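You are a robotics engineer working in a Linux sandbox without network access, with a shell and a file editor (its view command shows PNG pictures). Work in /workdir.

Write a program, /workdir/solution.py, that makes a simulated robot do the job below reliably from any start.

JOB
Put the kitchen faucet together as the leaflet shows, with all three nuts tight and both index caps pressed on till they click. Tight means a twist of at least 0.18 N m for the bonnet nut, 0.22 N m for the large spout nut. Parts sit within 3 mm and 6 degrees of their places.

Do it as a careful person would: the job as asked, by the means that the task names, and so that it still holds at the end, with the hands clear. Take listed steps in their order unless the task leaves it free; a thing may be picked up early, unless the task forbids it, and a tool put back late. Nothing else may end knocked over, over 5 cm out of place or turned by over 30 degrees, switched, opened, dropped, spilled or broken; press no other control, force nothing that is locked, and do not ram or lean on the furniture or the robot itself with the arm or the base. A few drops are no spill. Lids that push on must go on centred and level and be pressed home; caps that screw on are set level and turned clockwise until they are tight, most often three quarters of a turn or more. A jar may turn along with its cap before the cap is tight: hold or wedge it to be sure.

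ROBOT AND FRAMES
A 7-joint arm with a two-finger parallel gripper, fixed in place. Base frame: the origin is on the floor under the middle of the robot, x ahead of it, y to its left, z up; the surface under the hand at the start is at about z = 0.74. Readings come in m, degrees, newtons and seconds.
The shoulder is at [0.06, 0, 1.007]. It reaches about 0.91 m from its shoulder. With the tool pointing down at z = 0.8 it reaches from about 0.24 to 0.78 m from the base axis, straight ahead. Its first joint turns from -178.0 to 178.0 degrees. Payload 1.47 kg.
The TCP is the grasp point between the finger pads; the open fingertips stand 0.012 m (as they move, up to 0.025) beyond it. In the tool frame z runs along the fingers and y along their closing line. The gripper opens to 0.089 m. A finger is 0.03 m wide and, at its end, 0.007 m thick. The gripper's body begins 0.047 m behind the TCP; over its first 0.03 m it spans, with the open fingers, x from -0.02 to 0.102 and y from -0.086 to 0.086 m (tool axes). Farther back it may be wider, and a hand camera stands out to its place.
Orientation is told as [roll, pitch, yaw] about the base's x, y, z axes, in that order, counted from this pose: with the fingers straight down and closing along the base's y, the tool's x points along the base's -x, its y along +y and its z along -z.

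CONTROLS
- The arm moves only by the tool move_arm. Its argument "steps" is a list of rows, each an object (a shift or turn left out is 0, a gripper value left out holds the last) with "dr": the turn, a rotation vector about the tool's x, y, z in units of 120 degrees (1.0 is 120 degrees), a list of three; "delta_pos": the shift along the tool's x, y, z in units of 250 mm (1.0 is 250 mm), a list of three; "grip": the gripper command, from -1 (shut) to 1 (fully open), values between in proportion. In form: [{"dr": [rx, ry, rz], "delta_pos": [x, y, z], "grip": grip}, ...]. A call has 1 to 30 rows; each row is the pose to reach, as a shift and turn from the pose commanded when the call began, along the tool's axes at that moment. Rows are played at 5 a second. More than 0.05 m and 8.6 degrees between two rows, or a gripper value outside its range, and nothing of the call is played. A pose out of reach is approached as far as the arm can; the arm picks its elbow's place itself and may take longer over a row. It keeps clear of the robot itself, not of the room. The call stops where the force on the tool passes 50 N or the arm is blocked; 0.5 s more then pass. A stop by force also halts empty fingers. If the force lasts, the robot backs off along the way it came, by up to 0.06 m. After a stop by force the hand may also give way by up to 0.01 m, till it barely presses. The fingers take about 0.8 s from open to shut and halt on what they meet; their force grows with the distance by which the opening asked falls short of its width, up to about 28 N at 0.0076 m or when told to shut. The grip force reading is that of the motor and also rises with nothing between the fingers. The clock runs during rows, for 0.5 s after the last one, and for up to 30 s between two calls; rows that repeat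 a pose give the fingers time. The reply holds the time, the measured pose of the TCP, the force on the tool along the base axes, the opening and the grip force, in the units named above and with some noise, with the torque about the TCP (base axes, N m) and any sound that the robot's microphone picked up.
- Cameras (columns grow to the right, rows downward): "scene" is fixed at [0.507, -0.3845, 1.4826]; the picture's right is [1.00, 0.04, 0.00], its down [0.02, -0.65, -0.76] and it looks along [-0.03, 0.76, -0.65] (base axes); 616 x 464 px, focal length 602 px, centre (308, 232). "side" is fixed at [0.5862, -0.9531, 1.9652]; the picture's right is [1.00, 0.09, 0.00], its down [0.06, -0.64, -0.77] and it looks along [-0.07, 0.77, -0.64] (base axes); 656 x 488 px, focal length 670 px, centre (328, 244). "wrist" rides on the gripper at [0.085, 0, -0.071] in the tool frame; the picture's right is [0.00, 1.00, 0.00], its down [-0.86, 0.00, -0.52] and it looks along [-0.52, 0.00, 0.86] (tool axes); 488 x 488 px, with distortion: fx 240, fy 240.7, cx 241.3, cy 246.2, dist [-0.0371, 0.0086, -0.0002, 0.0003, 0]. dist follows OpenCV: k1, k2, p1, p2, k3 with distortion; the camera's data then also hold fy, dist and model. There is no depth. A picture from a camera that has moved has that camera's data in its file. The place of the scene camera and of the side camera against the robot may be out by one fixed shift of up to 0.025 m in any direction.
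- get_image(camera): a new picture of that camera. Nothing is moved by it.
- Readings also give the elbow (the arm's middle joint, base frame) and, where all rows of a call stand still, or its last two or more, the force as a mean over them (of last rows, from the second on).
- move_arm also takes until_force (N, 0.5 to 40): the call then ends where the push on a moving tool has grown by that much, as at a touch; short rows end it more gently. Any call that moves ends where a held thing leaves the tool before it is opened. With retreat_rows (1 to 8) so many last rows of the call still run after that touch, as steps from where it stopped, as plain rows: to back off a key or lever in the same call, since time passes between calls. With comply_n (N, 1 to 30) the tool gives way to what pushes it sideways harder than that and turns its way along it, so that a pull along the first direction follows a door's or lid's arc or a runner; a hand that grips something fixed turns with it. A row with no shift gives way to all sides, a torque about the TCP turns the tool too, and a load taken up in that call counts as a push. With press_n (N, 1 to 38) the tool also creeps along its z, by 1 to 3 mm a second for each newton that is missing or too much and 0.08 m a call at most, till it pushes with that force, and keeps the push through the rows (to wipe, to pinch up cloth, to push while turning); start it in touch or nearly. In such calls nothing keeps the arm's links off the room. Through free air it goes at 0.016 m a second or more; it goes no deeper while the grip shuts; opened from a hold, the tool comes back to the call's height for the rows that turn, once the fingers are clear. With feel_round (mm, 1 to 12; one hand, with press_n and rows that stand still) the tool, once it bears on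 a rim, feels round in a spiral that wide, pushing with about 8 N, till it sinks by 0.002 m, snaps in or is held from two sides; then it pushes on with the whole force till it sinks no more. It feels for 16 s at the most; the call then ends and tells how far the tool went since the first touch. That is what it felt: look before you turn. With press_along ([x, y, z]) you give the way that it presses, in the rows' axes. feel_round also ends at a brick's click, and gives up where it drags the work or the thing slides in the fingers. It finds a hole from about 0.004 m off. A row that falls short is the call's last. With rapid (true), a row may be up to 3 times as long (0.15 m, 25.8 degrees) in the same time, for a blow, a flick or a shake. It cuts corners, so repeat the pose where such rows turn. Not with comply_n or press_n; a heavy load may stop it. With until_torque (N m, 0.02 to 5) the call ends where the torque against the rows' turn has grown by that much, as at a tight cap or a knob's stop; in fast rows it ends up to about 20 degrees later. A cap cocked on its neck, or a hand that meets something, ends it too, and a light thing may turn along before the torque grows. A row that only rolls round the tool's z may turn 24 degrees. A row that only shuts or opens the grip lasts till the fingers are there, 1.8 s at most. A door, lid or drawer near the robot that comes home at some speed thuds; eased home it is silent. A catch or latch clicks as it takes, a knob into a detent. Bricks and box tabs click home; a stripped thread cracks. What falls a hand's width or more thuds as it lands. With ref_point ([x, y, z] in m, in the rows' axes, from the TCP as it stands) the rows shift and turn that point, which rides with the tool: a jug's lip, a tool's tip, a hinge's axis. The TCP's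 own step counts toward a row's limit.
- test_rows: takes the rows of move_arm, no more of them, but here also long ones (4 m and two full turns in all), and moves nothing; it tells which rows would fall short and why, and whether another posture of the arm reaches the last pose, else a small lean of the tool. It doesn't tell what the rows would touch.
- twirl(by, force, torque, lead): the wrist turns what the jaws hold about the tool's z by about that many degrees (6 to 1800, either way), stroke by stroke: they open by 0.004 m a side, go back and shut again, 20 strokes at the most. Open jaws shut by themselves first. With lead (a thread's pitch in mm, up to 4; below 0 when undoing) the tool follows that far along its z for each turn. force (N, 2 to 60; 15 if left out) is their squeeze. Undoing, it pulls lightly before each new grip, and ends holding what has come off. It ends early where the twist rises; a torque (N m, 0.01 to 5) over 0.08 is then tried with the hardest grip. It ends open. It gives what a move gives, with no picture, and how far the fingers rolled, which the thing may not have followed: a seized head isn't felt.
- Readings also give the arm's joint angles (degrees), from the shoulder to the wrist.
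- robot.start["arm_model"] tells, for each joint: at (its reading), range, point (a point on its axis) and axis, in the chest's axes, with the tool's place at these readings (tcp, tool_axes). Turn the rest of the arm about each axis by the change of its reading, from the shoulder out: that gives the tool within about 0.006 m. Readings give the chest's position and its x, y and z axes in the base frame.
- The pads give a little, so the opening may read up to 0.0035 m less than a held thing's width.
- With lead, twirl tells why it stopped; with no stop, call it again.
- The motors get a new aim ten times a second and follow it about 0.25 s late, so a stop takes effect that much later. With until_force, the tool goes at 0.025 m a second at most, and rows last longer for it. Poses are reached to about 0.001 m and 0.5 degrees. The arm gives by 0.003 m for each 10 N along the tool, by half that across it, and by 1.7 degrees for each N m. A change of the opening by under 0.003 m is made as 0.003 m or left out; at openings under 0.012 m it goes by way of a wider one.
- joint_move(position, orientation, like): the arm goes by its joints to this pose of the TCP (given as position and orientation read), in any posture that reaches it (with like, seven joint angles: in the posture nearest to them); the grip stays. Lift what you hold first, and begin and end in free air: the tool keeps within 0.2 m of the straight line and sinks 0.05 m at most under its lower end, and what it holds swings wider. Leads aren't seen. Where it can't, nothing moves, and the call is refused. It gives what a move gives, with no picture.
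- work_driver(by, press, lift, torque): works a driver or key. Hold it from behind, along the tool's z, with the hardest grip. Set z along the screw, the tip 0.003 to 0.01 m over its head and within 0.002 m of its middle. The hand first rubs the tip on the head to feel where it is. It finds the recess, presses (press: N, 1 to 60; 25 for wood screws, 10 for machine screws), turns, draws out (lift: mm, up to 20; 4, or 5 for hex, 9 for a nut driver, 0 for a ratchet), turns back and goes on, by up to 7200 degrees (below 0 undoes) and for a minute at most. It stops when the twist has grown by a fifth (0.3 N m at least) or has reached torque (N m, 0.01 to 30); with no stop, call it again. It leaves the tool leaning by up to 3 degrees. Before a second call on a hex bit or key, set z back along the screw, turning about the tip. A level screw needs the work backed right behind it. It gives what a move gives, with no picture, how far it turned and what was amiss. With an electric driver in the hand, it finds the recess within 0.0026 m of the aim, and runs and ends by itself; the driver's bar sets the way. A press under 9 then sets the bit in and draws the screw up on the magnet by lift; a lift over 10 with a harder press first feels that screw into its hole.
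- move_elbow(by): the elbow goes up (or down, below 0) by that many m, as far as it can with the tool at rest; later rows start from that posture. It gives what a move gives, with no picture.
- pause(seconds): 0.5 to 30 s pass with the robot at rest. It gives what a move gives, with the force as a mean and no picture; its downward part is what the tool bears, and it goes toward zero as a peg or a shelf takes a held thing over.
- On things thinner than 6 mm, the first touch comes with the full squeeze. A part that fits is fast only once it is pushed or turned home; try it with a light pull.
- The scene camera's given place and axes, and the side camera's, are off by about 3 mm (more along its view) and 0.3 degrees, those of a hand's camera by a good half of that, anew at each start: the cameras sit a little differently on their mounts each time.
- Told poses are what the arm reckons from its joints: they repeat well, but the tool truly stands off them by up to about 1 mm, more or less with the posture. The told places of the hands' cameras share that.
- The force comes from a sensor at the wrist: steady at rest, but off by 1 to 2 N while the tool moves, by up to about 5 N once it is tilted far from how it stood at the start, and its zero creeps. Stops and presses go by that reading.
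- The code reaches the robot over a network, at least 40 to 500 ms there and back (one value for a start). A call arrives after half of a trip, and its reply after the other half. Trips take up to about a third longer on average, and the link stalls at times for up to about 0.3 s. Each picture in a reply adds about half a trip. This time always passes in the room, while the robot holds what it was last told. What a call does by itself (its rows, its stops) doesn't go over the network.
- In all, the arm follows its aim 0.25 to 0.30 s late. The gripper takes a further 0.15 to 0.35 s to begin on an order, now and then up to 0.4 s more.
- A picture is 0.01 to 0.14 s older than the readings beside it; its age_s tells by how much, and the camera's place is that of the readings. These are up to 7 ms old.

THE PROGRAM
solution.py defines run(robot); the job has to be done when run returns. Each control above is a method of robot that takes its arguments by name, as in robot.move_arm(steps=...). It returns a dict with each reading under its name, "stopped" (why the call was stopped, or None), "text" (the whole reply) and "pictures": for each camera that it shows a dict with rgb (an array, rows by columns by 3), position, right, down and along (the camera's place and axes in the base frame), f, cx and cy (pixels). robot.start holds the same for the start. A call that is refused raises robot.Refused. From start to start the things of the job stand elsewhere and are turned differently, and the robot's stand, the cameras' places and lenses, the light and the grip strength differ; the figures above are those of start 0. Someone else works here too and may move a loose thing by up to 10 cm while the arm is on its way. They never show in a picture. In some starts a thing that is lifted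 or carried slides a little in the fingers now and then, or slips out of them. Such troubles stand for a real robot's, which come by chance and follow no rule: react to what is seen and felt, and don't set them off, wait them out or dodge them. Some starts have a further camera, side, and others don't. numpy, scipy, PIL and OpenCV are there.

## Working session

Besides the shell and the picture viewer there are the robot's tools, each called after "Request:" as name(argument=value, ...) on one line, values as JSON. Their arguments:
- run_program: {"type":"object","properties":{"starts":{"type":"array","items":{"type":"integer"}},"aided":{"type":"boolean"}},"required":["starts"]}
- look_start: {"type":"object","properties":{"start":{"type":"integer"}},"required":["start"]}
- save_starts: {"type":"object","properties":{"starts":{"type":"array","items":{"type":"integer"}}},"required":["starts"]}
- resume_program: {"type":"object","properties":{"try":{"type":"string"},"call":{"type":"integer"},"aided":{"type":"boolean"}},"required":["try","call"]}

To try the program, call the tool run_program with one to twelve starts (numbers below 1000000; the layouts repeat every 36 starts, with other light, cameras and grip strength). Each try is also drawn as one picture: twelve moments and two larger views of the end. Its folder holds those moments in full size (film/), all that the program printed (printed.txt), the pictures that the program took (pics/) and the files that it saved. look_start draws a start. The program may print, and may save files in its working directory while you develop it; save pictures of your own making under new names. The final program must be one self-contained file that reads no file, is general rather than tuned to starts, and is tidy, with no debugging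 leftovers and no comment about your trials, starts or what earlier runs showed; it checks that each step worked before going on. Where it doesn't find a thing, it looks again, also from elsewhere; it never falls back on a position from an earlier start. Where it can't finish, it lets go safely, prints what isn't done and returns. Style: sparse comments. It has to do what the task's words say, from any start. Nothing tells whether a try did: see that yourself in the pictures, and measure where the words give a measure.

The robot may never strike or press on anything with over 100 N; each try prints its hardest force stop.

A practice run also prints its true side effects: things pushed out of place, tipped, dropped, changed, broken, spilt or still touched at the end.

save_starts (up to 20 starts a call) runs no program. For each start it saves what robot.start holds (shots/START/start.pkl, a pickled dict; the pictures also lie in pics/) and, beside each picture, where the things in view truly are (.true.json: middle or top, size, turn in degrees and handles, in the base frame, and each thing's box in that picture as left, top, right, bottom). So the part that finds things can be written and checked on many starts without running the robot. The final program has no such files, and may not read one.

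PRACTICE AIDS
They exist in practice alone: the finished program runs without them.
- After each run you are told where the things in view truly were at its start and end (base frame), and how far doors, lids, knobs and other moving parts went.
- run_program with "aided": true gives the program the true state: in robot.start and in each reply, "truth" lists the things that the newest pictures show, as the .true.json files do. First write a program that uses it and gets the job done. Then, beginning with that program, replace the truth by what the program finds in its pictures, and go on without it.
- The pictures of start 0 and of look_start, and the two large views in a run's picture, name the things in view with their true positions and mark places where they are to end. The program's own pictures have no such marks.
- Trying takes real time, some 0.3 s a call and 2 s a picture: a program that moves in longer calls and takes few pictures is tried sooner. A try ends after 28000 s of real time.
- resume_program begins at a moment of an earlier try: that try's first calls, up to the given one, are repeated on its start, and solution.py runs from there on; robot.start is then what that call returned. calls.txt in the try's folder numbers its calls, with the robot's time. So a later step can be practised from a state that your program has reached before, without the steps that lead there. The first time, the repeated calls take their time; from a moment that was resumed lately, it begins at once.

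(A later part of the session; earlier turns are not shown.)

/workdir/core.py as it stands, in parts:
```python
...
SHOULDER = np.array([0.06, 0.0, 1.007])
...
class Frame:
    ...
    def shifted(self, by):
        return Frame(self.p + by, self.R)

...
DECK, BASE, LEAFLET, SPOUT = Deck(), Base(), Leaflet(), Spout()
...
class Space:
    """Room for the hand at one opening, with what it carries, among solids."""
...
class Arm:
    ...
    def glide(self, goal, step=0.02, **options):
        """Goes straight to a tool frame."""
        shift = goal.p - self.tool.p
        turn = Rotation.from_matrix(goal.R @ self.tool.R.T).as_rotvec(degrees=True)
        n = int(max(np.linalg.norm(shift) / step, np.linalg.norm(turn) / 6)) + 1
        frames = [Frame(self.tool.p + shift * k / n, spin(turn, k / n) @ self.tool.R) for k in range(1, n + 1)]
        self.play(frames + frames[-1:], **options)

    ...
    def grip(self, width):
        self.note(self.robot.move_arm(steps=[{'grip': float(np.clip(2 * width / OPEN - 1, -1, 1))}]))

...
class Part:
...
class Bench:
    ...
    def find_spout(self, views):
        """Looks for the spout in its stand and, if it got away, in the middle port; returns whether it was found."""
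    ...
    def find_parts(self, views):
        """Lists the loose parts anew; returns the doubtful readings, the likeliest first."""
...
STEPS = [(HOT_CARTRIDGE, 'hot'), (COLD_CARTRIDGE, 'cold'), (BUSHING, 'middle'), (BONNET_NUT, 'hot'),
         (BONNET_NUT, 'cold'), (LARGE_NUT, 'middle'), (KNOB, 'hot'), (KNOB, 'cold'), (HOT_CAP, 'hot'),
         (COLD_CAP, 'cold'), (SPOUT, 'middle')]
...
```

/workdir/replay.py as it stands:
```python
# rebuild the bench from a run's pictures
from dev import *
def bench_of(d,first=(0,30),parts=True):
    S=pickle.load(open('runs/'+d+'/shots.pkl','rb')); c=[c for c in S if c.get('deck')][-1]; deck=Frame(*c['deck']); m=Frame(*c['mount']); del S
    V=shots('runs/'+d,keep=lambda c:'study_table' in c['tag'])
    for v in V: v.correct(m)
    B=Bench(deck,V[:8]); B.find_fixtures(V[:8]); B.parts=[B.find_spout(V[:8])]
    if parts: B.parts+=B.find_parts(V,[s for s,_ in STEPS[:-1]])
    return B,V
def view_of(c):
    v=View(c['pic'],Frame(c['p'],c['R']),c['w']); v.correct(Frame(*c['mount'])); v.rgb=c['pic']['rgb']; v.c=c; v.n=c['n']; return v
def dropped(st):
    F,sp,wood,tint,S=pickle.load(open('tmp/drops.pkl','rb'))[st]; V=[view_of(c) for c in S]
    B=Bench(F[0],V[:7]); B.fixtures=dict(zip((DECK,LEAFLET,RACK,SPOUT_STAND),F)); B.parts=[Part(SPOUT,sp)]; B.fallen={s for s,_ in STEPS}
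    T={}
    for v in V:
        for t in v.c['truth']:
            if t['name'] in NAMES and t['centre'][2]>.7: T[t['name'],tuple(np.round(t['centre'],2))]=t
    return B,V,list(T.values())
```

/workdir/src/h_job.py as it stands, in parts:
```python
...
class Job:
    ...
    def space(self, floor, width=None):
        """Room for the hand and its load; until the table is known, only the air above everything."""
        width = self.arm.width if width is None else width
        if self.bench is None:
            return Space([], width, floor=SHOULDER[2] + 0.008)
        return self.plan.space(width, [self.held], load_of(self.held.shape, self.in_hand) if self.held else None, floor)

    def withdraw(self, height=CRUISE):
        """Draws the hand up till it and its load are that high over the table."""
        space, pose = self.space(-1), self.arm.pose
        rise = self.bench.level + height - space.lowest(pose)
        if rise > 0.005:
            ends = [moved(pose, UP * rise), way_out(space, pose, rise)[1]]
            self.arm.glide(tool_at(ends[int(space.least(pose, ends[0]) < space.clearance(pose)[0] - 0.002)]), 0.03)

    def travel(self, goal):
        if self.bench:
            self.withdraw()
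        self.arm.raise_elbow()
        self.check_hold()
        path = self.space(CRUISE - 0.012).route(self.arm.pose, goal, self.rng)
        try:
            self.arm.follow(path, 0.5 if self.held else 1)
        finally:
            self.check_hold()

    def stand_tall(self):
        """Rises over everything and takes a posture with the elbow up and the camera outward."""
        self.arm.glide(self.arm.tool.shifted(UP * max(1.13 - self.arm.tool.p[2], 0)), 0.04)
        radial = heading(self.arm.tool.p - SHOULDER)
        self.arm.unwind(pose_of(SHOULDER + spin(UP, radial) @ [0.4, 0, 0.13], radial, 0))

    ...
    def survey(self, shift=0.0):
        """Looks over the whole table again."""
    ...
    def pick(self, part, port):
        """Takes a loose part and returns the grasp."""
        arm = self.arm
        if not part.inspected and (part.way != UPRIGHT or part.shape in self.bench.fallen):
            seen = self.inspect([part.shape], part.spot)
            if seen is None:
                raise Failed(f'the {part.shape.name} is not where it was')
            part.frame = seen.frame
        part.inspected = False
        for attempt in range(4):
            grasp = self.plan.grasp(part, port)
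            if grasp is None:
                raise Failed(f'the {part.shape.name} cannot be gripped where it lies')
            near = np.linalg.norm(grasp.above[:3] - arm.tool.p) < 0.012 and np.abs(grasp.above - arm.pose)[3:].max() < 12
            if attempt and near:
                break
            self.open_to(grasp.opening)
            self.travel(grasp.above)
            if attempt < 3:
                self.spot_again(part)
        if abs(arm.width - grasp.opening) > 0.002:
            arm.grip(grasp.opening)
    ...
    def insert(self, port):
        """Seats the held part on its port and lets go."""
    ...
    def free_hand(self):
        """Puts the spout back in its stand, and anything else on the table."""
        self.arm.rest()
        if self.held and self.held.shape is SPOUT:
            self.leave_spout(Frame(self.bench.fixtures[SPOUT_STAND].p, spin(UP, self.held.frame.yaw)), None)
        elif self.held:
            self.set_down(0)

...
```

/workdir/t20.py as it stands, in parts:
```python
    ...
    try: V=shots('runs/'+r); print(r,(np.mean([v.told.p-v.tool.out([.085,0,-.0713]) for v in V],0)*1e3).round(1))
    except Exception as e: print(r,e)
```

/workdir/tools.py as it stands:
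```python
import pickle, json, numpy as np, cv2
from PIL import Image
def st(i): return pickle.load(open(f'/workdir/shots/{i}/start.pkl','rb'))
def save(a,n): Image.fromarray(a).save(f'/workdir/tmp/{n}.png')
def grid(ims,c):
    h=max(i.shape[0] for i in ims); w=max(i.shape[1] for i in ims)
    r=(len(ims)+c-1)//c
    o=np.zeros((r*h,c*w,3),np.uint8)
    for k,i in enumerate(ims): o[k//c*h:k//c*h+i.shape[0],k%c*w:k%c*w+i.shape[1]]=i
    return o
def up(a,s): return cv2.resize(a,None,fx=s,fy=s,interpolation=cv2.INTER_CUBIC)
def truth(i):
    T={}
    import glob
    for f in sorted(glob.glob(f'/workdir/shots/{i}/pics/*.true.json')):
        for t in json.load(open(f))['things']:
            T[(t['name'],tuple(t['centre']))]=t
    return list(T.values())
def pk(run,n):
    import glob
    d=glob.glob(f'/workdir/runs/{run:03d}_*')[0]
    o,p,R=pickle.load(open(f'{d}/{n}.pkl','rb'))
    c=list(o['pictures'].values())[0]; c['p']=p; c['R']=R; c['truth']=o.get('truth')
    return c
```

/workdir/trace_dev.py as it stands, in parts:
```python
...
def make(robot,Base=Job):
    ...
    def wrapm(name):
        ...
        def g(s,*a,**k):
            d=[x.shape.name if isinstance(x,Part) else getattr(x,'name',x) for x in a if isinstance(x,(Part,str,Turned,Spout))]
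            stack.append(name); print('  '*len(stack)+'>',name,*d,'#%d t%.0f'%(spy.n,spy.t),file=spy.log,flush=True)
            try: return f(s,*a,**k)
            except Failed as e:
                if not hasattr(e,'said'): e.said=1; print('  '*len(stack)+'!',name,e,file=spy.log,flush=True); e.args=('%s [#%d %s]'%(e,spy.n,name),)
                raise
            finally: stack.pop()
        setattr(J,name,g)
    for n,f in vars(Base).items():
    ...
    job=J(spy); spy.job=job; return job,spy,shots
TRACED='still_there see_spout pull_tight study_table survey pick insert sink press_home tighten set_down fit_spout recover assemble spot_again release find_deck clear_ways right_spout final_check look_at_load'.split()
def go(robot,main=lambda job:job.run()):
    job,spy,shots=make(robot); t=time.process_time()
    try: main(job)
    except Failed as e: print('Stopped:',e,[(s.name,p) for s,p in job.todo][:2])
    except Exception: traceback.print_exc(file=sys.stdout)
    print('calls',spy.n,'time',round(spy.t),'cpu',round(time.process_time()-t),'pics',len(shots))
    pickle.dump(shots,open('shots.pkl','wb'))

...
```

```bash
cd /workdir && python - <<'E'
p='src/h_job.py'; s=open(p).read()
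s=s.replace('''        """Room for the hand and its load; until the table is known, only the air above everything."""
        width = self.arm.width if width is None else width
        if self.bench is None:
            return Space([], width, floor=SHOULDER[2] + 0.008)
''','''        """Room for the hand and its load; while a tall thing's place is unknown, only the air above everything."""
        width = self.arm.width if width is None else width
        if self.bench is None or self.bench.spout.frame is None:
            return Space([], width, floor=SHOULDER[2] + 0.012)
''')
s=s.replace('''        if self.bench:
            self.free_hand()
            self.withdraw(0.16)
            if self.misses > 1 or self.arm.joints[5] < 0:
                self.stand_tall()
            self.survey(0.04 * (self.misses % 3 - 1))
''','''        arm = self.arm
        if self.bench:
            self.free_hand()
            blind = self.bench.spout.frame is None
            if blind and arm.tool.p[2] < SHOULDER[2]:
                arm.grip(0.05)
                arm.glide(arm.tool.shifted(-0.075 * arm.tool.axis), until_force=8)
            self.withdraw(0.16)
            if blind or self.misses > 1 or arm.joints[5] < 0:
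                self.stand_tall()
            self.survey(0.04 * (self.misses % 3 - 1))
''')
open(p,'w').write(s)
p='trace_dev.py'; s=open(p).read()
s=s.replace('''                raise
            finally: stack.pop()''','''                raise
            except Exception as e:
                if not hasattr(e,'said'): e.said=1; print('EXC',name,'#%d'%spy.n,traceback.format_exc()[-600:])
                raise
            finally: stack.pop()''')
s=s.replace("TRACED='still_there","TRACED='inspect fetch leave take_spout leave_spout free_hand still_there")
open(p,'w').write(s)
p='replay.py'; s=open(p).read()
s=s.replace("B.parts=[B.find_spout(V[:8])]","B.find_spout(V[:8])").replace("B.parts+=B.find_parts(V,[s for s,_ in STEPS[:-1]])","B.find_parts(V)").replace("B.parts=[Part(SPOUT,sp)]","B.spout.frame=sp")
open(p,'w').write(s)
E
./build.sh; cat > solution.py <<'E'
import sys; sys.path.insert(0,'/workdir')
import trace_dev
def run(robot): trace_dev.go(robot)
E
cat t8.py; cat e2e.py; cat pr.sh; cat ctx.sh
```

```text
# offline grasp planning on the true layouts
from dev import *
import tools
def world(i):
    T=tools.truth(i); deck=true_deck(T).shifted([0,0,.078])
    B=Bench.__new__(Bench); B.blocked=[]; L=[t for t in T if 'leaf' in t['name']]
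    lx=deck.into(L[0]['centre'])[0] if L else 0
    B.fixtures={DECK:deck,LEAFLET:deck@Frame([lx,.083,-.078]),RACK:deck@Frame([-.28,-.035,-.053]),SPOUT_STAND:deck@Frame([.28,.015,-.04])}
    B.parts=[Part(SPOUT,deck@Frame([.28,.015,-.04],spin([1,0,0],1.8)))]
    for sh,fr,t in true_parts(T):
        if t['tilt']>45: fr=Frame(fr.p,spin(UP,t['yaw'])@spin([0,1,0],81))
        else: fr.p[2]=.74+sh.height/2
        B.parts.append(Part(sh,fr))
    return B
def desc(g): return 'w%.0f:'%((g.opening-g.closed)*1e3)*int(g.opening-g.closed>.025)+'%d/%d%s%s'%(g.pose[3]-heading(g.pose[:3]-SHOULDER),g.pose[4],'' if g.gap>.008 else '(%.0f)'%(g.gap*1e3),'' if g.final_slant is None else 'S%d'%g.final_slant)
if __name__=='__main__':
  for i in eval(sys.argv[1]):
    B=world(i); P=Planner(B); out=[]; t0=time.time()
    for p in B.parts[1:]:
        if P.gets_shut_in(p):
            g=P.grasp(p,None); ih=gripped(tool_at(g.pose),p.frame); p.frame=tool_at(P.resting_place(p,ih,g.final_slant)[0])@ih; out.append('CLEAR %s %s;'%(p.shape.name,desc(g)))
    for sh,port in STEPS:
        try:
            if sh is SPOUT:
                h=P.spout_hold(B.parts[0],Frame(B.port('middle')+UP*.013,B.deck.R)); q=pose_near(h); out.append('sp %d/%d'%(wrap(q[3]-90),q[4])); continue
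            L=[p for p in B.parts if p.shape is sh and p.loose]
            if not L: out.append('?'); continue
            p=min(L,key=lambda part: np.linalg.norm(part.frame.p-B.port(port)))
            g=P.grasp(p,port); out.append(desc(g) if g else 'FAIL[%s %s]'%(sh.name,B.deck.into(p.frame.p)[:2].round(3)))
            f=FITS[sh]; p.port=port; p.frame=P.seated(sh,port).frame
            if sh.hexagon: q=P.over_port(port,.005,f.width+.02,np.arange(30,390,60),lambda t:pad_spot((t,f.hold-.002)),75)
            else: q=P.over_port(port,f.seat+sh.height,f.probe,range(0,360,15),lambda t:(-.0145*(t>0),0))
            if q[4]: out[-1]+='^%d'%q[4]
        except Failed as e: out.append('FAIL '+str(e))
    print(i,' '.join(out),'%.0fs'%(time.time()-t0),flush=True)
# where the load really sat (from the tool's pose once sunk) against where it was thought to be
from dev import *
import re,collections
R=collections.defaultdict(list)
for d in sys.argv[1:]:
    rows=open(d+'/log.txt').read().splitlines(); S={c['n']:c for c in pickle.load(open(d+'/shots.pkl','rb'))}
    c=None; out=[]
    for r in rows:
        m=re.match(r'(\d+) get_image',r)
        if m: c=S.get(int(m[1])); c=c if c and 'look_at_load' in c['tag'] else None; off=c and c['p']-np.array(last[5].split(),float)
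        m=re.match(r'(\d+) (\w+) (\d+) (\{.*?\}) t\S+ \[(.*?)\] \[(.*?)\] F \[(.*?)\]',r)
        if m: last=m
        if '> release' in r and c:
            f=lambda k:np.array(last[k].split(),float)
            tool=Frame(f(5)+off,Rotation.from_euler('xyz',f(6),degrees=True).as_matrix()@TOOL_AT_ZERO); deck=Frame(*c['deck'])
            p=(tool@Frame(*c['in_hand'])); ports=deck.out([[x,0,0] for x in(-.1016,0,.1016)]); k=np.linalg.norm(ports-p.p,axis=1).argmin()
            az=pose_near(tool)[3]; e=(ports[k]-p.p)@spin(UP,az)*1e3
            if np.hypot(*f(7)[:2])<4 and abs(e[0])<6: R[c['held'].split()[-1] if 'nut' not in c['held'] else c['held']].append(e[:2]); out.append('%s %.1f,%.1f'%(c['held'].split()[-1][:3],e[0],e[1]))
            c=None
    print(d[-7:],' | '.join(out))
for k,v in R.items(): print(k,len(v),np.mean(v,0).round(2),np.std(v,0).round(2))
cat /workdir/runs/$1*/printed.txt | sed 's/, /,/g' | cut -c1-${2:-420}
#!/bin/bash
# ctx.sh run_start call before [after]
L=$(ls -d /workdir/runs/$1)/log.txt; n=$(grep -n "^$2 " $L | head -1 | cut -d: -f1)
sed -n "$((n-$3)),$((n+${4:-1}))p" $L | sed -E "s/ +/ /g; s/move_arm //; s/stopped in row [0-9]+: //; s/the force on the tool changed by as much as was asked.*/TOUCH/; s/; the commanded pose.*//; s/ None \[\]//; s/'//g" | cut -c1-190
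```

```bash
cd /workdir && (python t8.py "range(0,18)" > tmp/o1.txt 2>&1 & python t8.py "range(18,36)" > tmp/o2.txt 2>&1; wait); cat tmp/o1.txt tmp/o2.txt
```

```text
0 -4/10 -4/10(8) -1/0 -22/0 -29/0 -39/0 0/0 -3/0 -2/0 4/0 sp -70/59 6s
1 1/0 -1/0 -8/0 9/0 0/0 27/0 0/0 -45/10 -61/0 26/0 sp -80/59 5s
2 -9/20 3/0 55/0 -2/0 -7/20 43/0 -18/0 -1/0 -2/0 0/0 sp -70/59 5s
3 -4/0 -3/0 -6/10 -25/0 4/0 2/0 11/0 54/10 -46/10 -17/0 sp -70/59 5s
4 1/0 -2/0 0/0 -15/0 -22/0 w44:-9/5(8) -2/0 0/0 -3/0 -2/10 sp -70/59 21s
5 2/0 -4/0 -32/0 164/0 29/0 -18/0 -2/0 -25/20 -13/0 w52:-12/35(2) sp -80/59 16s
6 -3/0 -1/0 -4/0 -4/0 -47/30 -37/0 1/0 -10/0 1/0 -1/0 sp -80/59 6s
7 2/0 -3/0 -6/0 -53/0 -29/0 9/10 0/0 68/20 0/0 48/0 sp -80/59 5s
8 CLEAR hot cap 0/10(3)S0; 0/0 -3/0 -1/0 -6/0 11/10 7/0 3/0 -3/0 -4/0 -19/0 sp -70/59 70s
9 0/0 2/0 0/0 -13/0 -12/0 -99/0(7) 2/0 -35/45 1/0 -3/0 sp -70/59 6s
10 -3/0 0/0 2/0 -26/0 -1/20 -25/0 -11/0 -4/0 23/0 0/0 sp -80/59 6s
11 -3/0 -4/0 8/0 -18/0 136/0 78/10 0/0 -1/0 -3/0 w57:-35/38 sp -70/59 11s
12 1/0 0/0 0/0 80/10 -37/0 -15/0 -1/0 53/0 -15/30 -13/10 sp -70/59 6s
13 -3/0 -4/0 3/0 10/0 27/0 -33/0 3/0 1/0 -1/0 -3/0 sp -70/59 6s
14 0/0 -4/0 12/0 4/0 0/0 -20/0 -3/0 3/0 4/0 18/0 sp -80/59 6s
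15 -4/0 -3/0 4/0 -12/10 17/0 41/0 -2/0 -1/10 4/0 34/0 sp -70/59 6s
16 -4/0 -23/0 3/0 45/10 -81/0 7/0 -2/0 0/0 54/0 4/0 sp -80/59 6s
17 2/0 0/10 -20/0 -12/0 24/0 61/0 79/0 47/38 8/5 -30/30 sp -70/59 22s
18 -3/0 1/10^15 2/10 77/0(7) -11/10^22 15/10 -4/0 -82/10^15 0/0 34/38^15 sp -70/59 11s
19 0/0 2/0^8 0/0 16/0 -27/20 -18/0 4/0 -17/20(7) -3/0 19/10^8 sp -70/59 5s
20 -3/0 0/10^15 -2/0 0/0 28/10^15 -6/0 10/0 1/20^8 w57:-1/0(8) 30/10^15 sp -70/59 23s
21 2/0 2/0 -14/0 -21/0 26/0 -25/0 36/0 -21/0 2/0 -31/30 sp -70/59 6s
22 -84/15 -2/10^8 2/0 8/0 25/10^8 53/0 3/0 -67/10^8 -3/0 24/30^8 sp -80/59 30s
23 4/0 -30/30^8 0/0 76/0 70/10 19/0 -23/0 -3/10^8 32/10 2/10^8 sp -70/59 5s
24 3/0 8/0 -2/0 -13/0 46/0 -56/0 -2/0 -4/0 -26/0 7/0 sp -80/59 5s
25 3/0 2/0 -11/0 -54/0 -48/30 -50/0 -1/0 0/0 3/0 3/0 sp -80/59 6s
26 0/0 4/10^15 9/0 -11/0 -17/10^8 100/0 0/0 -4/10^8 3/0 -2/10^15 sp -70/59 5s
27 0/0 1/0 6/0 -73/0 26/0 -17/0 3/0 -37/10 14/0 -4/10 sp -70/59 22s
28 -3/0 -1/0^8 88/0 -4/0 -36/30 1/0 4/0 10/0 4/0 17/10^8 sp -70/59 6s
29 4/0 -3/0 -3/0 21/0 -29/5 -19/0 4/0 12/0 2/0 -3/0 sp -80/59 18s
30 -1/0 3/0 15/0 -2/0 -13/0 0/0 -29/0 6/0 18/0 5/0(6) sp -70/59 24s
31 0/0 -1/10^15 -2/0 4/0 14/10^15 -42/0 -39/0 0/10^8 65/0 -27/38^15 sp -70/59 6s
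32 -2/0 3/0 -4/0 -29/0 19/0(7) -22/0 -33/0 -27/0 -2/0 -34/0 sp 70/59 20s
33 2/0 3/0 -3/0 15/0 -14/0(7) -21/0 -3/0 -4/0 -4/20 26/30 sp -70/59 5s
34 3/0 3/0 -3/0 -25/0 28/0 -18/0(8) -4/0 3/0 0/0 12/10(2) sp -80/59 43s
35 1/0 152/0S81^8 3/10 -13/0 -18/0 -1/0 3/0 0/0 13/10 -25/10^8 sp -70/59 5s
```

Request:
run_program(starts=[101,102,103,104,105,106,107,112,113,116,125,130], aided=true)

```text
start 101: the program ran to its end; ended at 1121 s after 685 calls; force stops 0; side effects: none; picture: runs/024_start101/film.png
truly, at the start (base frame, m): hot cartridge middle [0.5, 0.527, 0.777], turned 140.0 degrees; faucet knob middle [0.487, 0.161, 0.752], turned 66.0 degrees; cold cartridge middle [0.369, 0.35, 0.777], turned -4.0 degrees; faucet knob middle [0.659, 0.028, 0.752], turned 118.0 degrees; spout bushing middle [0.321, 0.297, 0.756], turned -85.0 degrees; gooseneck spout middle [0.78, 0.031, 0.852], turned -45.0 degrees; bonnet nut middle [0.523, 0.086, 0.752], turned 122.0 degrees; hot index cap middle [0.412, 0.323, 0.747], turned -21.0 degrees; bonnet nut middle [0.784, 0.128, 0.752], turned -104.0 degrees; cold index cap middle [0.424, 0.121, 0.747], turned 71.0 degrees; large spout nut middle [0.435, 0.245, 0.751], turned 44.0 degrees
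truly, at the end (base frame, m): hot cartridge middle [0.54, 0.33, 0.831], turned 117.0 degrees; faucet knob middle [0.54, 0.33, 0.845], turned 77.0 degrees; cold cartridge middle [0.684, 0.186, 0.831], turned -34.0 degrees; faucet knob middle [0.683, 0.186, 0.845], turned 121.0 degrees; spout bushing middle [0.612, 0.258, 0.812], turned -117.0 degrees; gooseneck spout middle [0.569, 0.217, 0.904], turned -46.0 degrees; bonnet nut middle [0.54, 0.33, 0.821], turned 113.0 degrees; hot index cap middle [0.54, 0.33, 0.865], turned -31.0 degrees; bonnet nut middle [0.683, 0.186, 0.821], turned -84.0 degrees; cold index cap middle [0.684, 0.186, 0.865], turned 76.0 degrees; large spout nut middle [0.612, 0.258, 0.82], turned 54.0 degrees
truly, parts that move: vise jaw slides from 0 (shut) to 33 (open) mm: 0 at the start, 0 to 0 on the way, 0 at the end; vise crank turns from 0 (shut) to 1980 (open) degrees: 0 at the start, 0 to 0 on the way, 0 at the end
calls 685 time 1121 cpu 41 pics 59

start 102: the program ran to its end; ended at 1276 s after 722 calls; force stops 0; side effects: none; picture: runs/024_start102/film.png
truly, at the start (base frame, m): hot cartridge middle [0.238, 0.409, 0.777], turned -3.0 degrees; faucet knob middle [0.383, 0.319, 0.752], turned 97.0 degrees; cold cartridge middle [0.482, 0.263, 0.777], turned -160.0 degrees; faucet knob middle [0.573, 0.171, 0.752], turned -132.0 degrees; spout bushing middle [0.591, 0.089, 0.756], turned -92.0 degrees; gooseneck spout middle [0.71, 0.102, 0.852], turned -45.0 degrees; bonnet nut middle [0.448, 0.17, 0.752], turned 160.0 degrees; hot index cap middle [0.523, 0.234, 0.747], turned 111.0 degrees; bonnet nut middle [0.309, 0.261, 0.752], turned 74.0 degrees; cold index cap middle [0.469, 0.317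, 0.747], turned -176.0 degrees; large spout nut middle [0.505, 0.115, 0.751], turned -76.0 degrees; faucet leaflet middle [0.622, 0.485, 0.873], turned -43.0 degrees
truly, at the end (base frame, m): hot cartridge middle [0.469, 0.401, 0.831], turned -25.0 degrees; faucet knob middle [0.469, 0.4, 0.845], turned 49.0 degrees; cold cartridge middle [0.613, 0.257, 0.831], turned -170.0 degrees; faucet knob middle [0.612, 0.257, 0.845], turned -132.0 degrees; spout bushing middle [0.541, 0.328, 0.812], turned -81.0 degrees; gooseneck spout middle [0.501, 0.286, 0.904], turned -43.0 degrees; bonnet nut middle [0.613, 0.257, 0.821], turned 163.0 degrees; hot index cap middle [0.469, 0.401, 0.865], turned 111.0 degrees; bonnet nut middle [0.469, 0.401, 0.821], turned 64.0 degrees; cold index cap middle [0.613, 0.257, 0.865], turned 166.0 degrees; large spout nut middle [0.541, 0.329, 0.82], turned -57.0 degrees
truly, parts that move: vise jaw slides from 0 (shut) to 33 (open) mm: 0 at the start, 0 to 0 on the way, 0 at the end
SLID bonnet nut #272 [-0. -0.  5.] -0.0
Trouble: the knob slipped out of the fingers [#559 pick].
calls 722 time 1276 cpu 61 pics 76

start 103: the program ran to its end; ended at 1704 s after 1070 calls; force stops 0; side effects: none; picture: runs/024_start103/film.png
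truly, at the start (base frame, m): hot cartridge middle [0.462, 0.285, 0.777], turned 11.0 degrees; faucet knob middle [0.314, 0.537, 0.752], turned 95.0 degrees; cold cartridge middle [0.376, 0.472, 0.777], turned 72.0 degrees; faucet knob middle [0.728, 0.053, 0.752], turned 76.0 degrees; spout bushing middle [0.465, 0.44, 0.756], turned -93.0 degrees; gooseneck spout middle [0.816, 0.137, 0.852], turned -45.0 degrees; bonnet nut middle [0.409, 0.389, 0.752], turned -157.0 degrees; hot index cap middle [0.491, 0.505, 0.747], turned -22.0 degrees; bonnet nut middle [0.653, 0.176, 0.752], turned 121.0 degrees; cold index cap middle [0.768, 0.149, 0.747], turned -129.0 degrees; large spout nut middle [0.521, 0.341, 0.751], turned -156.0 degrees
truly, at the end (base frame, m): hot cartridge middle [0.576, 0.436, 0.831], turned 8.0 degrees; faucet knob middle [0.575, 0.436, 0.845], turned 123.0 degrees; cold cartridge middle [0.719, 0.293, 0.831], turned 38.0 degrees; faucet knob middle [0.719, 0.292, 0.845], turned 94.0 degrees; spout bushing middle [0.646, 0.364, 0.812], turned -111.0 degrees; gooseneck spout middle [0.816, 0.137, 0.852], turned -45.0 degrees; bonnet nut middle [0.575, 0.436, 0.821], turned 178.0 degrees; hot index cap middle [0.576, 0.436, 0.865], turned -96.0 degrees; bonnet nut middle [0.719, 0.292, 0.821], turned 100.0 degrees; cold index cap middle [0.603, 0.187, 0.749], turned 8.0 degrees; large spout nut middle [0.647, 0.364, 0.82], turned -119.0 degrees
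truly, parts that move: vise jaw slides from 0 (shut) to 33 (open) mm: 0 at the start, 0 to 0 on the way, 0 at the end
Trouble: the hot cartridge slipped out of the fingers [#47 pick].
Trouble: the bonnet nut is not under the fingers [#308 still_there].
Trouble: the knob slipped out of the fingers [#635 insert].
Trouble: the cold cap slipped out of the fingers [#785 insert].
Trouble: the cold cap was not gripped properly [#818 pick].
Trouble: the cold cap was not gripped properly [#854 pick].
Trouble: the cold cap was not gripped properly [#889 pick].
Trouble: the cold cap was not gripped properly [#925 pick].
Trouble: the cold cap was not gripped properly [#961 pick].
Trouble: the cold cap was not gripped properly [#996 pick].
Trouble: the cold cap was not gripped properly [#1031 pick].
Trouble: the cold cap was not gripped properly [#1066 pick].
Not done: cold cap (cold), spout (middle)
calls 1070 time 1704 cpu 90 pics 193

start 104: the program ran to its end; ended at 1248 s after 733 calls; force stops 0; side effects: none; picture: runs/024_start104/film.png
truly, at the start (base frame, m): hot cartridge middle [0.536, 0.437, 0.777], turned 65.0 degrees; faucet knob middle [0.517, 0.301, 0.752], turned 23.0 degrees; cold cartridge middle [0.448, 0.583, 0.777], turned 129.0 degrees; faucet knob middle [0.542, -0.104, 0.752], turned -112.0 degrees; spout bushing middle [0.476, 0.11, 0.756], turned 84.0 degrees; gooseneck spout middle [0.574, -0.03, 0.852], turned -90.0 degrees; bonnet nut middle [0.431, 0.356, 0.752], turned -76.0 degrees; hot index cap middle [0.466, 0.535, 0.747], turned -92.0 degrees; bonnet nut middle [0.715, -0.018, 0.752], turned 113.0 degrees; cold index cap middle [0.529, 0.125, 0.747], turned 151.0 degrees; large spout nut middle [0.485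, 0.199, 0.751], turned 153.0 degrees
truly, at the end (base frame, m): hot cartridge middle [0.615, 0.352, 0.831], turned 58.0 degrees; faucet knob middle [0.614, 0.352, 0.845], turned 56.0 degrees; cold cartridge middle [0.615, 0.149, 0.831], turned 84.0 degrees; faucet knob middle [0.615, 0.149, 0.845], turned -56.0 degrees; spout bushing middle [0.615, 0.25, 0.812], turned 97.0 degrees; gooseneck spout middle [0.556, 0.25, 0.904], turned -90.0 degrees; bonnet nut middle [0.615, 0.352, 0.821], turned -71.0 degrees; hot index cap middle [0.615, 0.352, 0.865], turned -110.0 degrees; bonnet nut middle [0.615, 0.148, 0.821], turned 93.0 degrees; cold index cap middle [0.615, 0.149, 0.865], turned -173.0 degrees; large spout nut middle [0.615, 0.25, 0.82], turned 173.0 degrees
truly, parts that move: vise jaw slides from 0 (shut) to 33 (open) mm: 0 at the start, 0 to 0 on the way, 0 at the end; vise crank turns from 0 (shut) to 1980 (open) degrees: 0 at the start, 0 to 0 on the way, 0 at the end
SLID knob #615 [0.1 0.  7. ] -3.0
SLID spout #700 [-12.3   0.1   2.1] 3.0
calls 733 time 1248 cpu 58 pics 69

start 105: the program ran to its end; ended at 1613 s after 813 calls; force stops 0; side effects: none; picture: runs/024_start105/film.png
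truly, at the start (base frame, m): hot cartridge middle [0.435, 0.483, 0.777], turned 54.0 degrees; faucet knob middle [0.413, 0.397, 0.752], turned -55.0 degrees; cold cartridge middle [0.307, 0.463, 0.777], turned 45.0 degrees; faucet knob middle [0.603, 0.088, 0.752], turned 104.0 degrees; spout bushing middle [0.497, 0.497, 0.756], turned -86.0 degrees; gooseneck spout middle [0.78, 0.101, 0.852], turned -45.0 degrees; bonnet nut middle [0.468, 0.295, 0.752], turned -99.0 degrees; hot index cap middle [0.44, 0.654, 0.747], turned -19.0 degrees; bonnet nut middle [0.658, 0.15, 0.752], turned -30.0 degrees; cold index cap middle [0.71, 0.094, 0.747], turned 165.0 degrees; large spout nut middle [0.554, 0.169, 0.751], turned 27.0 degrees
truly, at the end (base frame, m): hot cartridge middle [0.54, 0.4, 0.831], turned 83.0 degrees; faucet knob middle [0.54, 0.4, 0.845], turned -60.0 degrees; faucet knob middle [0.683, 0.257, 0.845], turned 122.0 degrees; spout bushing middle [0.612, 0.329, 0.812], turned -117.0 degrees; gooseneck spout middle [0.571, 0.285, 0.904], turned -43.0 degrees; bonnet nut middle [0.54, 0.401, 0.821], turned -125.0 degrees; hot index cap middle [0.54, 0.4, 0.865], turned -34.0 degrees; bonnet nut middle [0.684, 0.257, 0.821], turned -19.0 degrees; cold index cap middle [0.683, 0.257, 0.865], turned 152.0 degrees; large spout nut middle [0.612, 0.329, 0.82], turned 46.0 degrees
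truly, parts that move: vise jaw slides from 0 (shut) to 33 (open) mm: 0 at the start, 0 to 0 on the way, 0 at the end
Trouble: the hot cartridge slipped out of the fingers [#46 pick].
Trouble: the hot cartridge slipped out of the fingers [#83 insert].
Trouble: the fingers met something on the way to the hot cartridge [#116 pick].
calls 813 time 1613 cpu 50 pics 99

start 106: the program ran to its end; ended at 1308 s after 709 calls; force stops 0; side effects: none; picture: runs/024_start106/film.png
truly, at the start (base frame, m): hot cartridge middle [0.346, 0.25, 0.777], turned 73.0 degrees; faucet knob middle [0.345, 0.517, 0.752], turned -76.0 degrees; cold cartridge middle [0.349, 0.361, 0.777], turned -150.0 degrees; faucet knob middle [0.545, 0.085, 0.752], turned -133.0 degrees; spout bushing middle [0.471, 0.223, 0.756], turned -64.0 degrees; gooseneck spout middle [0.78, 0.031, 0.852], turned -45.0 degrees; bonnet nut middle [0.47, 0.543, 0.752], turned -9.0 degrees; hot index cap middle [0.375, 0.31, 0.747], turned -96.0 degrees; bonnet nut middle [0.497, 0.156, 0.752], turned 24.0 degrees; cold index cap middle [0.62, 0.327, 0.747], turned -131.0 degrees; large spout nut middle [0.76, 0.125, 0.751], turned 142.0 degrees
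truly, at the end (base frame, m): hot cartridge middle [0.54, 0.33, 0.831], turned 61.0 degrees; faucet knob middle [0.683, 0.186, 0.845], turned -127.0 degrees; cold cartridge middle [0.684, 0.186, 0.831], turned 166.0 degrees; faucet knob middle [0.54, 0.33, 0.845], turned -113.0 degrees; spout bushing middle [0.611, 0.258, 0.812], turned -64.0 degrees; gooseneck spout middle [0.569, 0.217, 0.904], turned -47.0 degrees; bonnet nut middle [0.684, 0.186, 0.821], turned -85.0 degrees; hot index cap middle [0.54, 0.33, 0.865], turned -106.0 degrees; bonnet nut middle [0.54, 0.33, 0.821], turned 51.0 degrees; cold index cap middle [0.684, 0.186, 0.865], turned 18.0 degrees; large spout nut middle [0.612, 0.258, 0.82], turned 159.0 degrees
truly, parts that move: vise jaw slides from 0 (shut) to 33 (open) mm: 0 at the start, 0 to 0 on the way, 0 at the end
calls 709 time 1308 cpu 63 pics 61

start 107: the program ran to its end; ended at 2091 s after 1076 calls; force stops 0; side effects: none; picture: runs/024_start107/film.png
truly, at the start (base frame, m): hot cartridge middle [0.514, 0.297, 0.777], turned -109.0 degrees; faucet knob middle [0.37, 0.308, 0.752], turned 31.0 degrees; cold cartridge middle [0.375, 0.561, 0.754], turned 32.0 degrees; faucet knob middle [0.514, 0.176, 0.752], turned 4.0 degrees; spout bushing middle [0.516, 0.57, 0.756], turned -169.0 degrees; gooseneck spout middle [0.816, 0.066, 0.852], turned -45.0 degrees; bonnet nut middle [0.453, 0.256, 0.752], turned 50.0 degrees; hot index cap middle [0.606, 0.21, 0.747], turned 22.0 degrees; bonnet nut middle [0.627, 0.1, 0.752], turned -38.0 degrees; cold index cap middle [0.69, 0.012, 0.747], turned -114.0 degrees; large spout nut middle [0.455, 0.351, 0.751], turned 70.0 degrees
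truly, at the end (base frame, m): hot cartridge middle [0.576, 0.365, 0.831], turned -110.0 degrees; faucet knob middle [0.719, 0.221, 0.845], turned 5.0 degrees; cold cartridge middle [0.719, 0.221, 0.831], turned -69.0 degrees; faucet knob middle [0.575, 0.365, 0.845], turned 0.0 degrees; spout bushing middle [0.646, 0.293, 0.812], turned 163.0 degrees; gooseneck spout middle [0.816, 0.066, 0.852], turned -45.0 degrees; bonnet nut middle [0.575, 0.365, 0.821], turned 54.0 degrees; hot index cap middle [0.576, 0.365, 0.865], turned 23.0 degrees; bonnet nut middle [0.719, 0.221, 0.821], turned -22.0 degrees; cold index cap middle [0.475, 0.268, 0.749], turned -138.0 degrees; large spout nut middle [0.647, 0.293, 0.82], turned 55.0 degrees
truly, parts that move: vise jaw slides from 0 (shut) to 33 (open) mm: 0 at the start, 0 to 0 on the way, 0 at the end
Trouble: the bonnet nut is not under the fingers [#128 still_there].
Trouble: the knob slipped out of the fingers [#589 insert].
Trouble: the cold cap slipped out of the fingers [#707 insert].
Trouble: the cold cap was not gripped properly [#744 pick].
Trouble: the cold cap slid off its place [#794 sink].
Trouble: the cold cap was not gripped properly [#896 pick].
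Trouble: the cold cap was not gripped properly [#931 pick].
Trouble: the cold cap was not gripped properly [#966 pick].
Trouble: the cold cap was not gripped properly [#1002 pick].
Trouble: the cold cap was not gripped properly [#1037 pick].
Trouble: the cold cap was not gripped properly [#1072 pick].
Not done: cold cap (cold), spout (middle)
calls 1076 time 2091 cpu 89 pics 192

start 112: the program ran to its end; ended at 1301 s after 757 calls; force stops 0; side effects: none; picture: runs/024_start112/film.png
truly, at the start (base frame, m): hot cartridge middle [0.203, 0.49, 0.777], turned 58.0 degrees; faucet knob middle [0.205, 0.354, 0.752], turned -60.0 degrees; cold cartridge middle [0.208, 0.642, 0.778], turned -28.0 degrees; faucet knob middle [0.42, 0.17, 0.752], turned 52.0 degrees; spout bushing middle [0.102, 0.434, 0.756], turned -19.0 degrees; gooseneck spout middle [0.568, 0.172, 0.852], turned -45.0 degrees; bonnet nut middle [0.299, 0.286, 0.752], turned 125.0 degrees; hot index cap middle [0.35, 0.23, 0.747], turned -82.0 degrees; bonnet nut middle [0.441, 0.077, 0.752], turned -161.0 degrees; cold index cap middle [0.36, 0.324, 0.747], turned 126.0 degrees; large spout nut middle [0.424, 0.277, 0.751], turned -69.0 degrees
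truly, at the end (base frame, m): hot cartridge middle [0.328, 0.471, 0.831], turned 44.0 degrees; faucet knob middle [0.328, 0.47, 0.845], turned -64.0 degrees; cold cartridge middle [0.471, 0.328, 0.831], turned -66.0 degrees; faucet knob middle [0.471, 0.327, 0.845], turned 66.0 degrees; spout bushing middle [0.399, 0.399, 0.812], turned -50.0 degrees; gooseneck spout middle [0.358, 0.359, 0.904], turned -45.0 degrees; bonnet nut middle [0.328, 0.471, 0.821], turned 140.0 degrees; hot index cap middle [0.328, 0.471, 0.865], turned -57.0 degrees; bonnet nut middle [0.471, 0.328, 0.821], turned -146.0 degrees; cold index cap middle [0.471, 0.328, 0.865], turned 119.0 degrees; large spout nut middle [0.4, 0.399, 0.82], turned -44.0 degrees; faucet leaflet middle [0.478, 0.553, 0.873], turned -43.0 degrees
truly, parts that move: vise jaw slides from 0 (shut) to 33 (open) mm: 0 at the start, 0 to 0 on the way, 0 at the end; vise crank turns from 0 (shut) to 1980 (open) degrees: 0 at the start, 0 to 0 on the way, 0 at the end
Trouble: the bushing slid off its place [#107 sink].
SLID spout #721 [-2.6 -0.   1.6] 0.0
calls 757 time 1301 cpu 55 pics 74

start 113: the program ran to its end; ended at 1302 s after 759 calls; force stops 0; side effects: none; picture: runs/024_start113/film.png
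truly, at the start (base frame, m): hot cartridge middle [0.424, 0.335, 0.777], turned 155.0 degrees; faucet knob middle [0.45, 0.121, 0.752], turned 178.0 degrees; cold cartridge middle [0.327, 0.45, 0.777], turned 177.0 degrees; faucet knob middle [0.724, 0.008, 0.752], turned -10.0 degrees; spout bushing middle [0.404, 0.266, 0.756], turned -18.0 degrees; gooseneck spout middle [0.78, -0.04, 0.852], turned -45.0 degrees; bonnet nut middle [0.454, 0.23, 0.752], turned 45.0 degrees; hot index cap middle [0.556, 0.075, 0.747], turned 154.0 degrees; bonnet nut middle [0.505, 0.018, 0.752], turned 62.0 degrees; cold index cap middle [0.895, 0.031, 0.747], turned 153.0 degrees; large spout nut middle [0.637, -0.078, 0.751], turned -176.0 degrees; faucet leaflet middle [0.737, 0.313, 0.873], turned -45.0 degrees
truly, at the end (base frame, m): hot cartridge middle [0.54, 0.259, 0.831], turned 135.0 degrees; faucet knob middle [0.54, 0.259, 0.845], turned -169.0 degrees; cold cartridge middle [0.684, 0.116, 0.831], turned 130.0 degrees; faucet knob middle [0.684, 0.116, 0.845], turned 24.0 degrees; spout bushing middle [0.611, 0.187, 0.812], turned -13.0 degrees; gooseneck spout middle [0.57, 0.146, 0.904], turned -46.0 degrees; bonnet nut middle [0.54, 0.259, 0.821], turned 0.0 degrees; hot index cap middle [0.54, 0.259, 0.865], turned -173.0 degrees; bonnet nut middle [0.684, 0.115, 0.821], turned 27.0 degrees; cold index cap middle [0.684, 0.116, 0.865], turned 162.0 degrees; large spout nut middle [0.612, 0.187, 0.82], turned -134.0 degrees
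truly, parts that move: vise jaw slides from 0 (shut) to 33 (open) mm: 0 at the start, 0 to 0 on the way, 0 at the end; vise crank turns from 0 (shut) to 1980 (open) degrees: 0 at the start, 0 to 0 on the way, 0 at the end
Trouble: the bushing slid off its place [#109 sink].
calls 759 time 1302 cpu 82 pics 72

start 116: the program ran to its end; ended at 1209 s after 732 calls; force stops 0; side effects: none; picture: runs/024_start116/film.png
truly, at the start (base frame, m): hot cartridge middle [0.36, 0.414, 0.777], turned 145.0 degrees; faucet knob middle [0.42, 0.315, 0.752], turned 125.0 degrees; cold cartridge middle [0.298, 0.385, 0.777], turned -104.0 degrees; faucet knob middle [0.529, 0.153, 0.752], turned -26.0 degrees; spout bushing middle [0.388, 0.246, 0.756], turned -126.0 degrees; gooseneck spout middle [0.745, 0.137, 0.852], turned -45.0 degrees; bonnet nut middle [0.247, 0.476, 0.752], turned 152.0 degrees; bonnet nut middle [0.777, 0.028, 0.752], turned -16.0 degrees; cold index cap middle [0.55, 0.222, 0.747], turned 98.0 degrees; large spout nut middle [0.619, 0.172, 0.751], turned -125.0 degrees
truly, at the end (base frame, m): hot cartridge middle [0.505, 0.436, 0.831], turned 134.0 degrees; faucet knob middle [0.505, 0.436, 0.845], turned 123.0 degrees; cold cartridge middle [0.648, 0.292, 0.831], turned -140.0 degrees; faucet knob middle [0.648, 0.292, 0.845], turned -14.0 degrees; spout bushing middle [0.576, 0.364, 0.812], turned -126.0 degrees; gooseneck spout middle [0.535, 0.321, 0.904], turned -44.0 degrees; bonnet nut middle [0.505, 0.436, 0.821], turned 122.0 degrees; hot index cap middle [0.505, 0.436, 0.865], turned -102.0 degrees; bonnet nut middle [0.648, 0.292, 0.821], turned -19.0 degrees; cold index cap middle [0.648,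 0.292, 0.865], turned 120.0 degrees; large spout nut middle [0.576, 0.364, 0.82], turned -116.0 degrees
truly, parts that move: vise jaw slides from 0 (shut) to 33 (open) mm: 0 at the start, 0 to 0 on the way, 0 at the end; vise crank turns from 0 (shut) to 1980 (open) degrees: 0 at the start, 0 to 0 on the way, 0 at the end
SLID spout #700 [-3.5  0.   2. ] 0.0
calls 732 time 1209 cpu 123 pics 65

start 125: the program ran to its end; ended at 1312 s after 706 calls; force stops 0; side effects: none; picture: runs/024_start125/film.png
truly, at the start (base frame, m): hot cartridge middle [0.386, 0.418, 0.777], turned 85.0 degrees; faucet knob middle [0.425, 0.522, 0.752], turned 21.0 degrees; cold cartridge middle [0.472, 0.596, 0.777], turned -67.0 degrees; faucet knob middle [0.853, 0.103, 0.752], turned -36.0 degrees; spout bushing middle [0.419, 0.359, 0.756], turned 20.0 degrees; gooseneck spout middle [0.745, 0.137, 0.852], turned -45.0 degrees; bonnet nut middle [0.498, 0.276, 0.752], turned -70.0 degrees; hot index cap middle [0.529, 0.324, 0.747], turned -161.0 degrees; bonnet nut middle [0.568, 0.191, 0.752], turned -45.0 degrees; cold index cap middle [0.702, 0.174, 0.747], turned 26.0 degrees; large spout nut middle [0.628, 0.076, 0.751], turned -141.0 degrees
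truly, at the end (base frame, m): hot cartridge middle [0.505, 0.436, 0.831], turned 72.0 degrees; faucet knob middle [0.504, 0.436, 0.845], turned -69.0 degrees; cold cartridge middle [0.649, 0.292, 0.831], turned -98.0 degrees; faucet knob middle [0.648, 0.292, 0.845], turned -35.0 degrees; spout bushing middle [0.576, 0.364, 0.812], turned 34.0 degrees; gooseneck spout middle [0.535, 0.322, 0.904], turned -44.0 degrees; bonnet nut middle [0.505, 0.436, 0.821], turned -59.0 degrees; hot index cap middle [0.505, 0.436, 0.865], turned -161.0 degrees; bonnet nut middle [0.648, 0.292, 0.821], turned -76.0 degrees; cold index cap middle [0.649, 0.292, 0.865], turned 58.0 degrees; large spout nut middle [0.576, 0.364, 0.82], turned -176.0 degrees
truly, parts that move: vise jaw slides from 0 (shut) to 33 (open) mm: 0 at the start, 0 to 0 on the way, 0 at the end
calls 706 time 1311 cpu 49 pics 61

start 130: the program ran to its end; ended at 1354 s after 755 calls; force stops 0; side effects: none; picture: runs/024_start130/film.png
truly, at the start (base frame, m): hot cartridge middle [0.233, 0.675, 0.777], turned 118.0 degrees; faucet knob middle [0.097, 0.591, 0.752], turned 71.0 degrees; cold cartridge middle [0.217, 0.485, 0.777], turned 115.0 degrees; faucet knob middle [0.623, 0.434, 0.752], turned -65.0 degrees; spout bushing middle [0.421, 0.391, 0.756], turned 8.0 degrees; gooseneck spout middle [0.73, 0.474, 0.852], turned 0.0 degrees; bonnet nut middle [0.261, 0.374, 0.752], turned -80.0 degrees; hot index cap middle [0.346, 0.393, 0.747], turned 18.0 degrees; bonnet nut middle [0.501, 0.344, 0.752], turned 94.0 degrees; cold index cap middle [0.686, 0.447, 0.747], turned 1.0 degrees; large spout nut middle [0.514, 0.436, 0.751], turned -93.0 degrees;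 faucet leaflet middle [0.486, 0.684, 0.873], turned 2.0 degrees
truly, at the end (base frame, m): hot cartridge middle [0.348, 0.515, 0.831], turned -162.0 degrees; faucet knob middle [0.348, 0.515, 0.845], turned 41.0 degrees; cold cartridge middle [0.552, 0.515, 0.831], turned 89.0 degrees; faucet knob middle [0.552, 0.515, 0.845], turned -122.0 degrees; spout bushing middle [0.45, 0.515, 0.812], turned 13.0 degrees; gooseneck spout middle [0.449, 0.456, 0.904], turned -1.0 degrees; bonnet nut middle [0.348, 0.515, 0.821], turned -100.0 degrees; hot index cap middle [0.348, 0.515, 0.865], turned 28.0 degrees; bonnet nut middle [0.551, 0.515, 0.821], turned 65.0 degrees; cold index cap middle [0.552, 0.515, 0.865], turned -14.0 degrees; large spout nut middle [0.45, 0.515, 0.82], turned -158.0 degrees
truly, parts that move: vise jaw slides from 0 (shut) to 33 (open) mm: 0 at the start, 0 to 0 on the way, 0 at the end; vise crank turns from 0 (shut) to 1980 (open) degrees: 0 at the start, 0 to 0 on the way, 0 at the end
Trouble: the hot cartridge is not under the fingers [#53 still_there].
Trouble: the knob slipped out of the fingers [#625 pick].
calls 755 time 1354 cpu 65 pics 88
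```

```bash
cd /workdir && ./ctx.sh 024_start103 818 22 2; ./ctx.sh 024_start107 744 12 2; cat show.py
```

```text
 > assemble cold cap cold #802 t1300
 > fetch cold cap cold #802 t1300
 > pick cold cap cold #802 t1300
 > inspect #802 t1300
803 15 {} t1305.4 [0.5276 0.2265 0.8461] [ -0.1 29.7 154.3] F [ 0.5 1. -0.7] T [-0.13 0. -0.1 ] w 0.0888
804 get_image {camera: wrist}
805 7 {} t1307.7 [0.5412 0.168 0.9068] [ 0. 27.7 -161.3] F [ 0.7 1.3 -1.3] T [-0.13 -0.02 -0.08] w 0.0888
806 7 {} t1309.7 [0.5668 0.1157 0.846 ] [ 0.1 30.3 -115.5] F [ 0.7 1.2 -1.4] T [-0.05 0.04 0.02] w 0.0888
807 get_image {camera: wrist}
808 1 {} t1312.2 [0.5665 0.1156 0.8459] [ 0. 30.2 -115.7] F [ 0.7 1. -1. ] T [-0.06 0.04 0.02] w 0.0433
809 10 {} t1314.9 [0.6088 0.1926 0.8501] [ 0.3 9.9 -164.9] F [ 0.1 1. -1.1] T [-0.12 -0.03 -0.03] w 0.0433
 > spot_again cold cap #809 t1315
810 get_image {camera: wrist}
811 2 {} t1316.4 [0.6075 0.1925 0.8499] [ 0.3 9.9 -164.8] F [ 0.5 1. -1.2] T [-0.12 0.02 -0.02] w 0.0433
812 4 {until_force: 6} t1319.5 [0.6071 0.1921 0.7914] [ -0.2 10.1 -165.3] F [ 0.5 0.8 -1. ] T [-0.09 0.03 -0.02] w 0.0433
 > still_there cold cap #812 t1320
813 get_image {camera: wrist}
814 3 {until_force: 5} t1321.2 [0.6076 0.1916 0.7709] [ -0.2 10.1 -164.8] F [ 0.3 0.9 -1.1] T [-0.11 0. -0.02] w 0.0433
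815 2 {} t1322.2 [0.6074 0.1928 0.7707] [ 0.3 10. -165.2] F [ 0.2 0.8 -1. ] T [-0.09 -0.01 -0.02] w 0.0433
 > still_there cold cap #815 t1322
816 get_image {camera: wrist}
817 1 {} t1324.5 [0.6074 0.1928 0.7707] [ 0.3 10. -165.2] F [ 0.2 1. -0.9] T [-0.12 -0.02 -0.03] w 0.014
818 1 {} t1325.9 [0.6074 0.1928 0.7707] [ 0.3 10. -165.2] F [ 0.4 0.9 -1. ] T [-0.1 0.02 -0.03] w 0.0433
 ! pick the cold cap was not gripped properly
 > recover #818 t1326
735 1 {} t1409.0 [ 0.749 -0.0896 0.8485] [ -0.1 61.3 -120.9] F [ 0. 0.1 -0.3] T [0.06 0.02 0.03] w 0.0423
 > spot_again cold cap #735 t1409
736 get_image {camera: wrist}
737 2 {} t1415.5 [ 0.7495 -0.0902 0.8491] [ 0.1 60.5 -121.2] F [-0.2 0. -0.7] T [ 0.11 -0.04 0.01] w 0.0423
738 7 {until_force: 6} t1421.3 [ 0.8021 -0.0001 0.7916] [ 0.1 60.9 -121. ] F [-0.3 -0.1 -0.8] T [ 0.13 -0.04 0.02] w 0.0423
 > still_there cold cap #738 t1421
739 get_image {camera: wrist}
740 4 {until_force: 5} t1424.8 [0.8234 0.0349 0.7685] [ -0.6 61.2 -121.2] F [-0.2 0. -0.7] T [ 0.1 -0.04 0.01] w 0.0423
741 2 {} t1426.0 [0.8235 0.034 0.77 ] [ 0.2 60.9 -121. ] F [-0.3 -0.2 -0.6] T [ 0.1 -0.03 0.02] w 0.0423
 > still_there cold cap #741 t1426
742 get_image {camera: wrist}
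743 1 {} t1428.2 [0.8235 0.0339 0.7699] [ 0.2 60.9 -121. ] F [-0.2 -0.2 -0.6] T [ 0.1 -0.02 0.03] w 0.022
744 1 {} t1429.8 [0.8235 0.0339 0.7699] [ 0.1 60.9 -121. ] F [-0.3 -0.1 -0.8] T [ 0.11 -0.04 0.01] w 0.0427
 ! pick the cold cap was not gripped properly
 > recover #744 t1430
from dev import *
# show.py run_start:call ...
ims=[]
for a in sys.argv[1:]:
    d,n=a.split(':'); V=shots('runs/'+d)
    for k in n.split(','):
        v=min(V,key=lambda v:abs(v.n-int(k))); ims.append(label(v.rgb,'%s %d %s'%(d[-3:],v.n,v.tag.split('/')[-1])))
        print(d,v.n,[(t['name'],t['centre'],t['yaw'],t['tilt']) for t in v.c['truth'] or [] if np.linalg.norm((v.tool.p-t['centre'])[:2])<.06])
save(tile(ims,3 if len(ims)!=4 else 2),'a')
```

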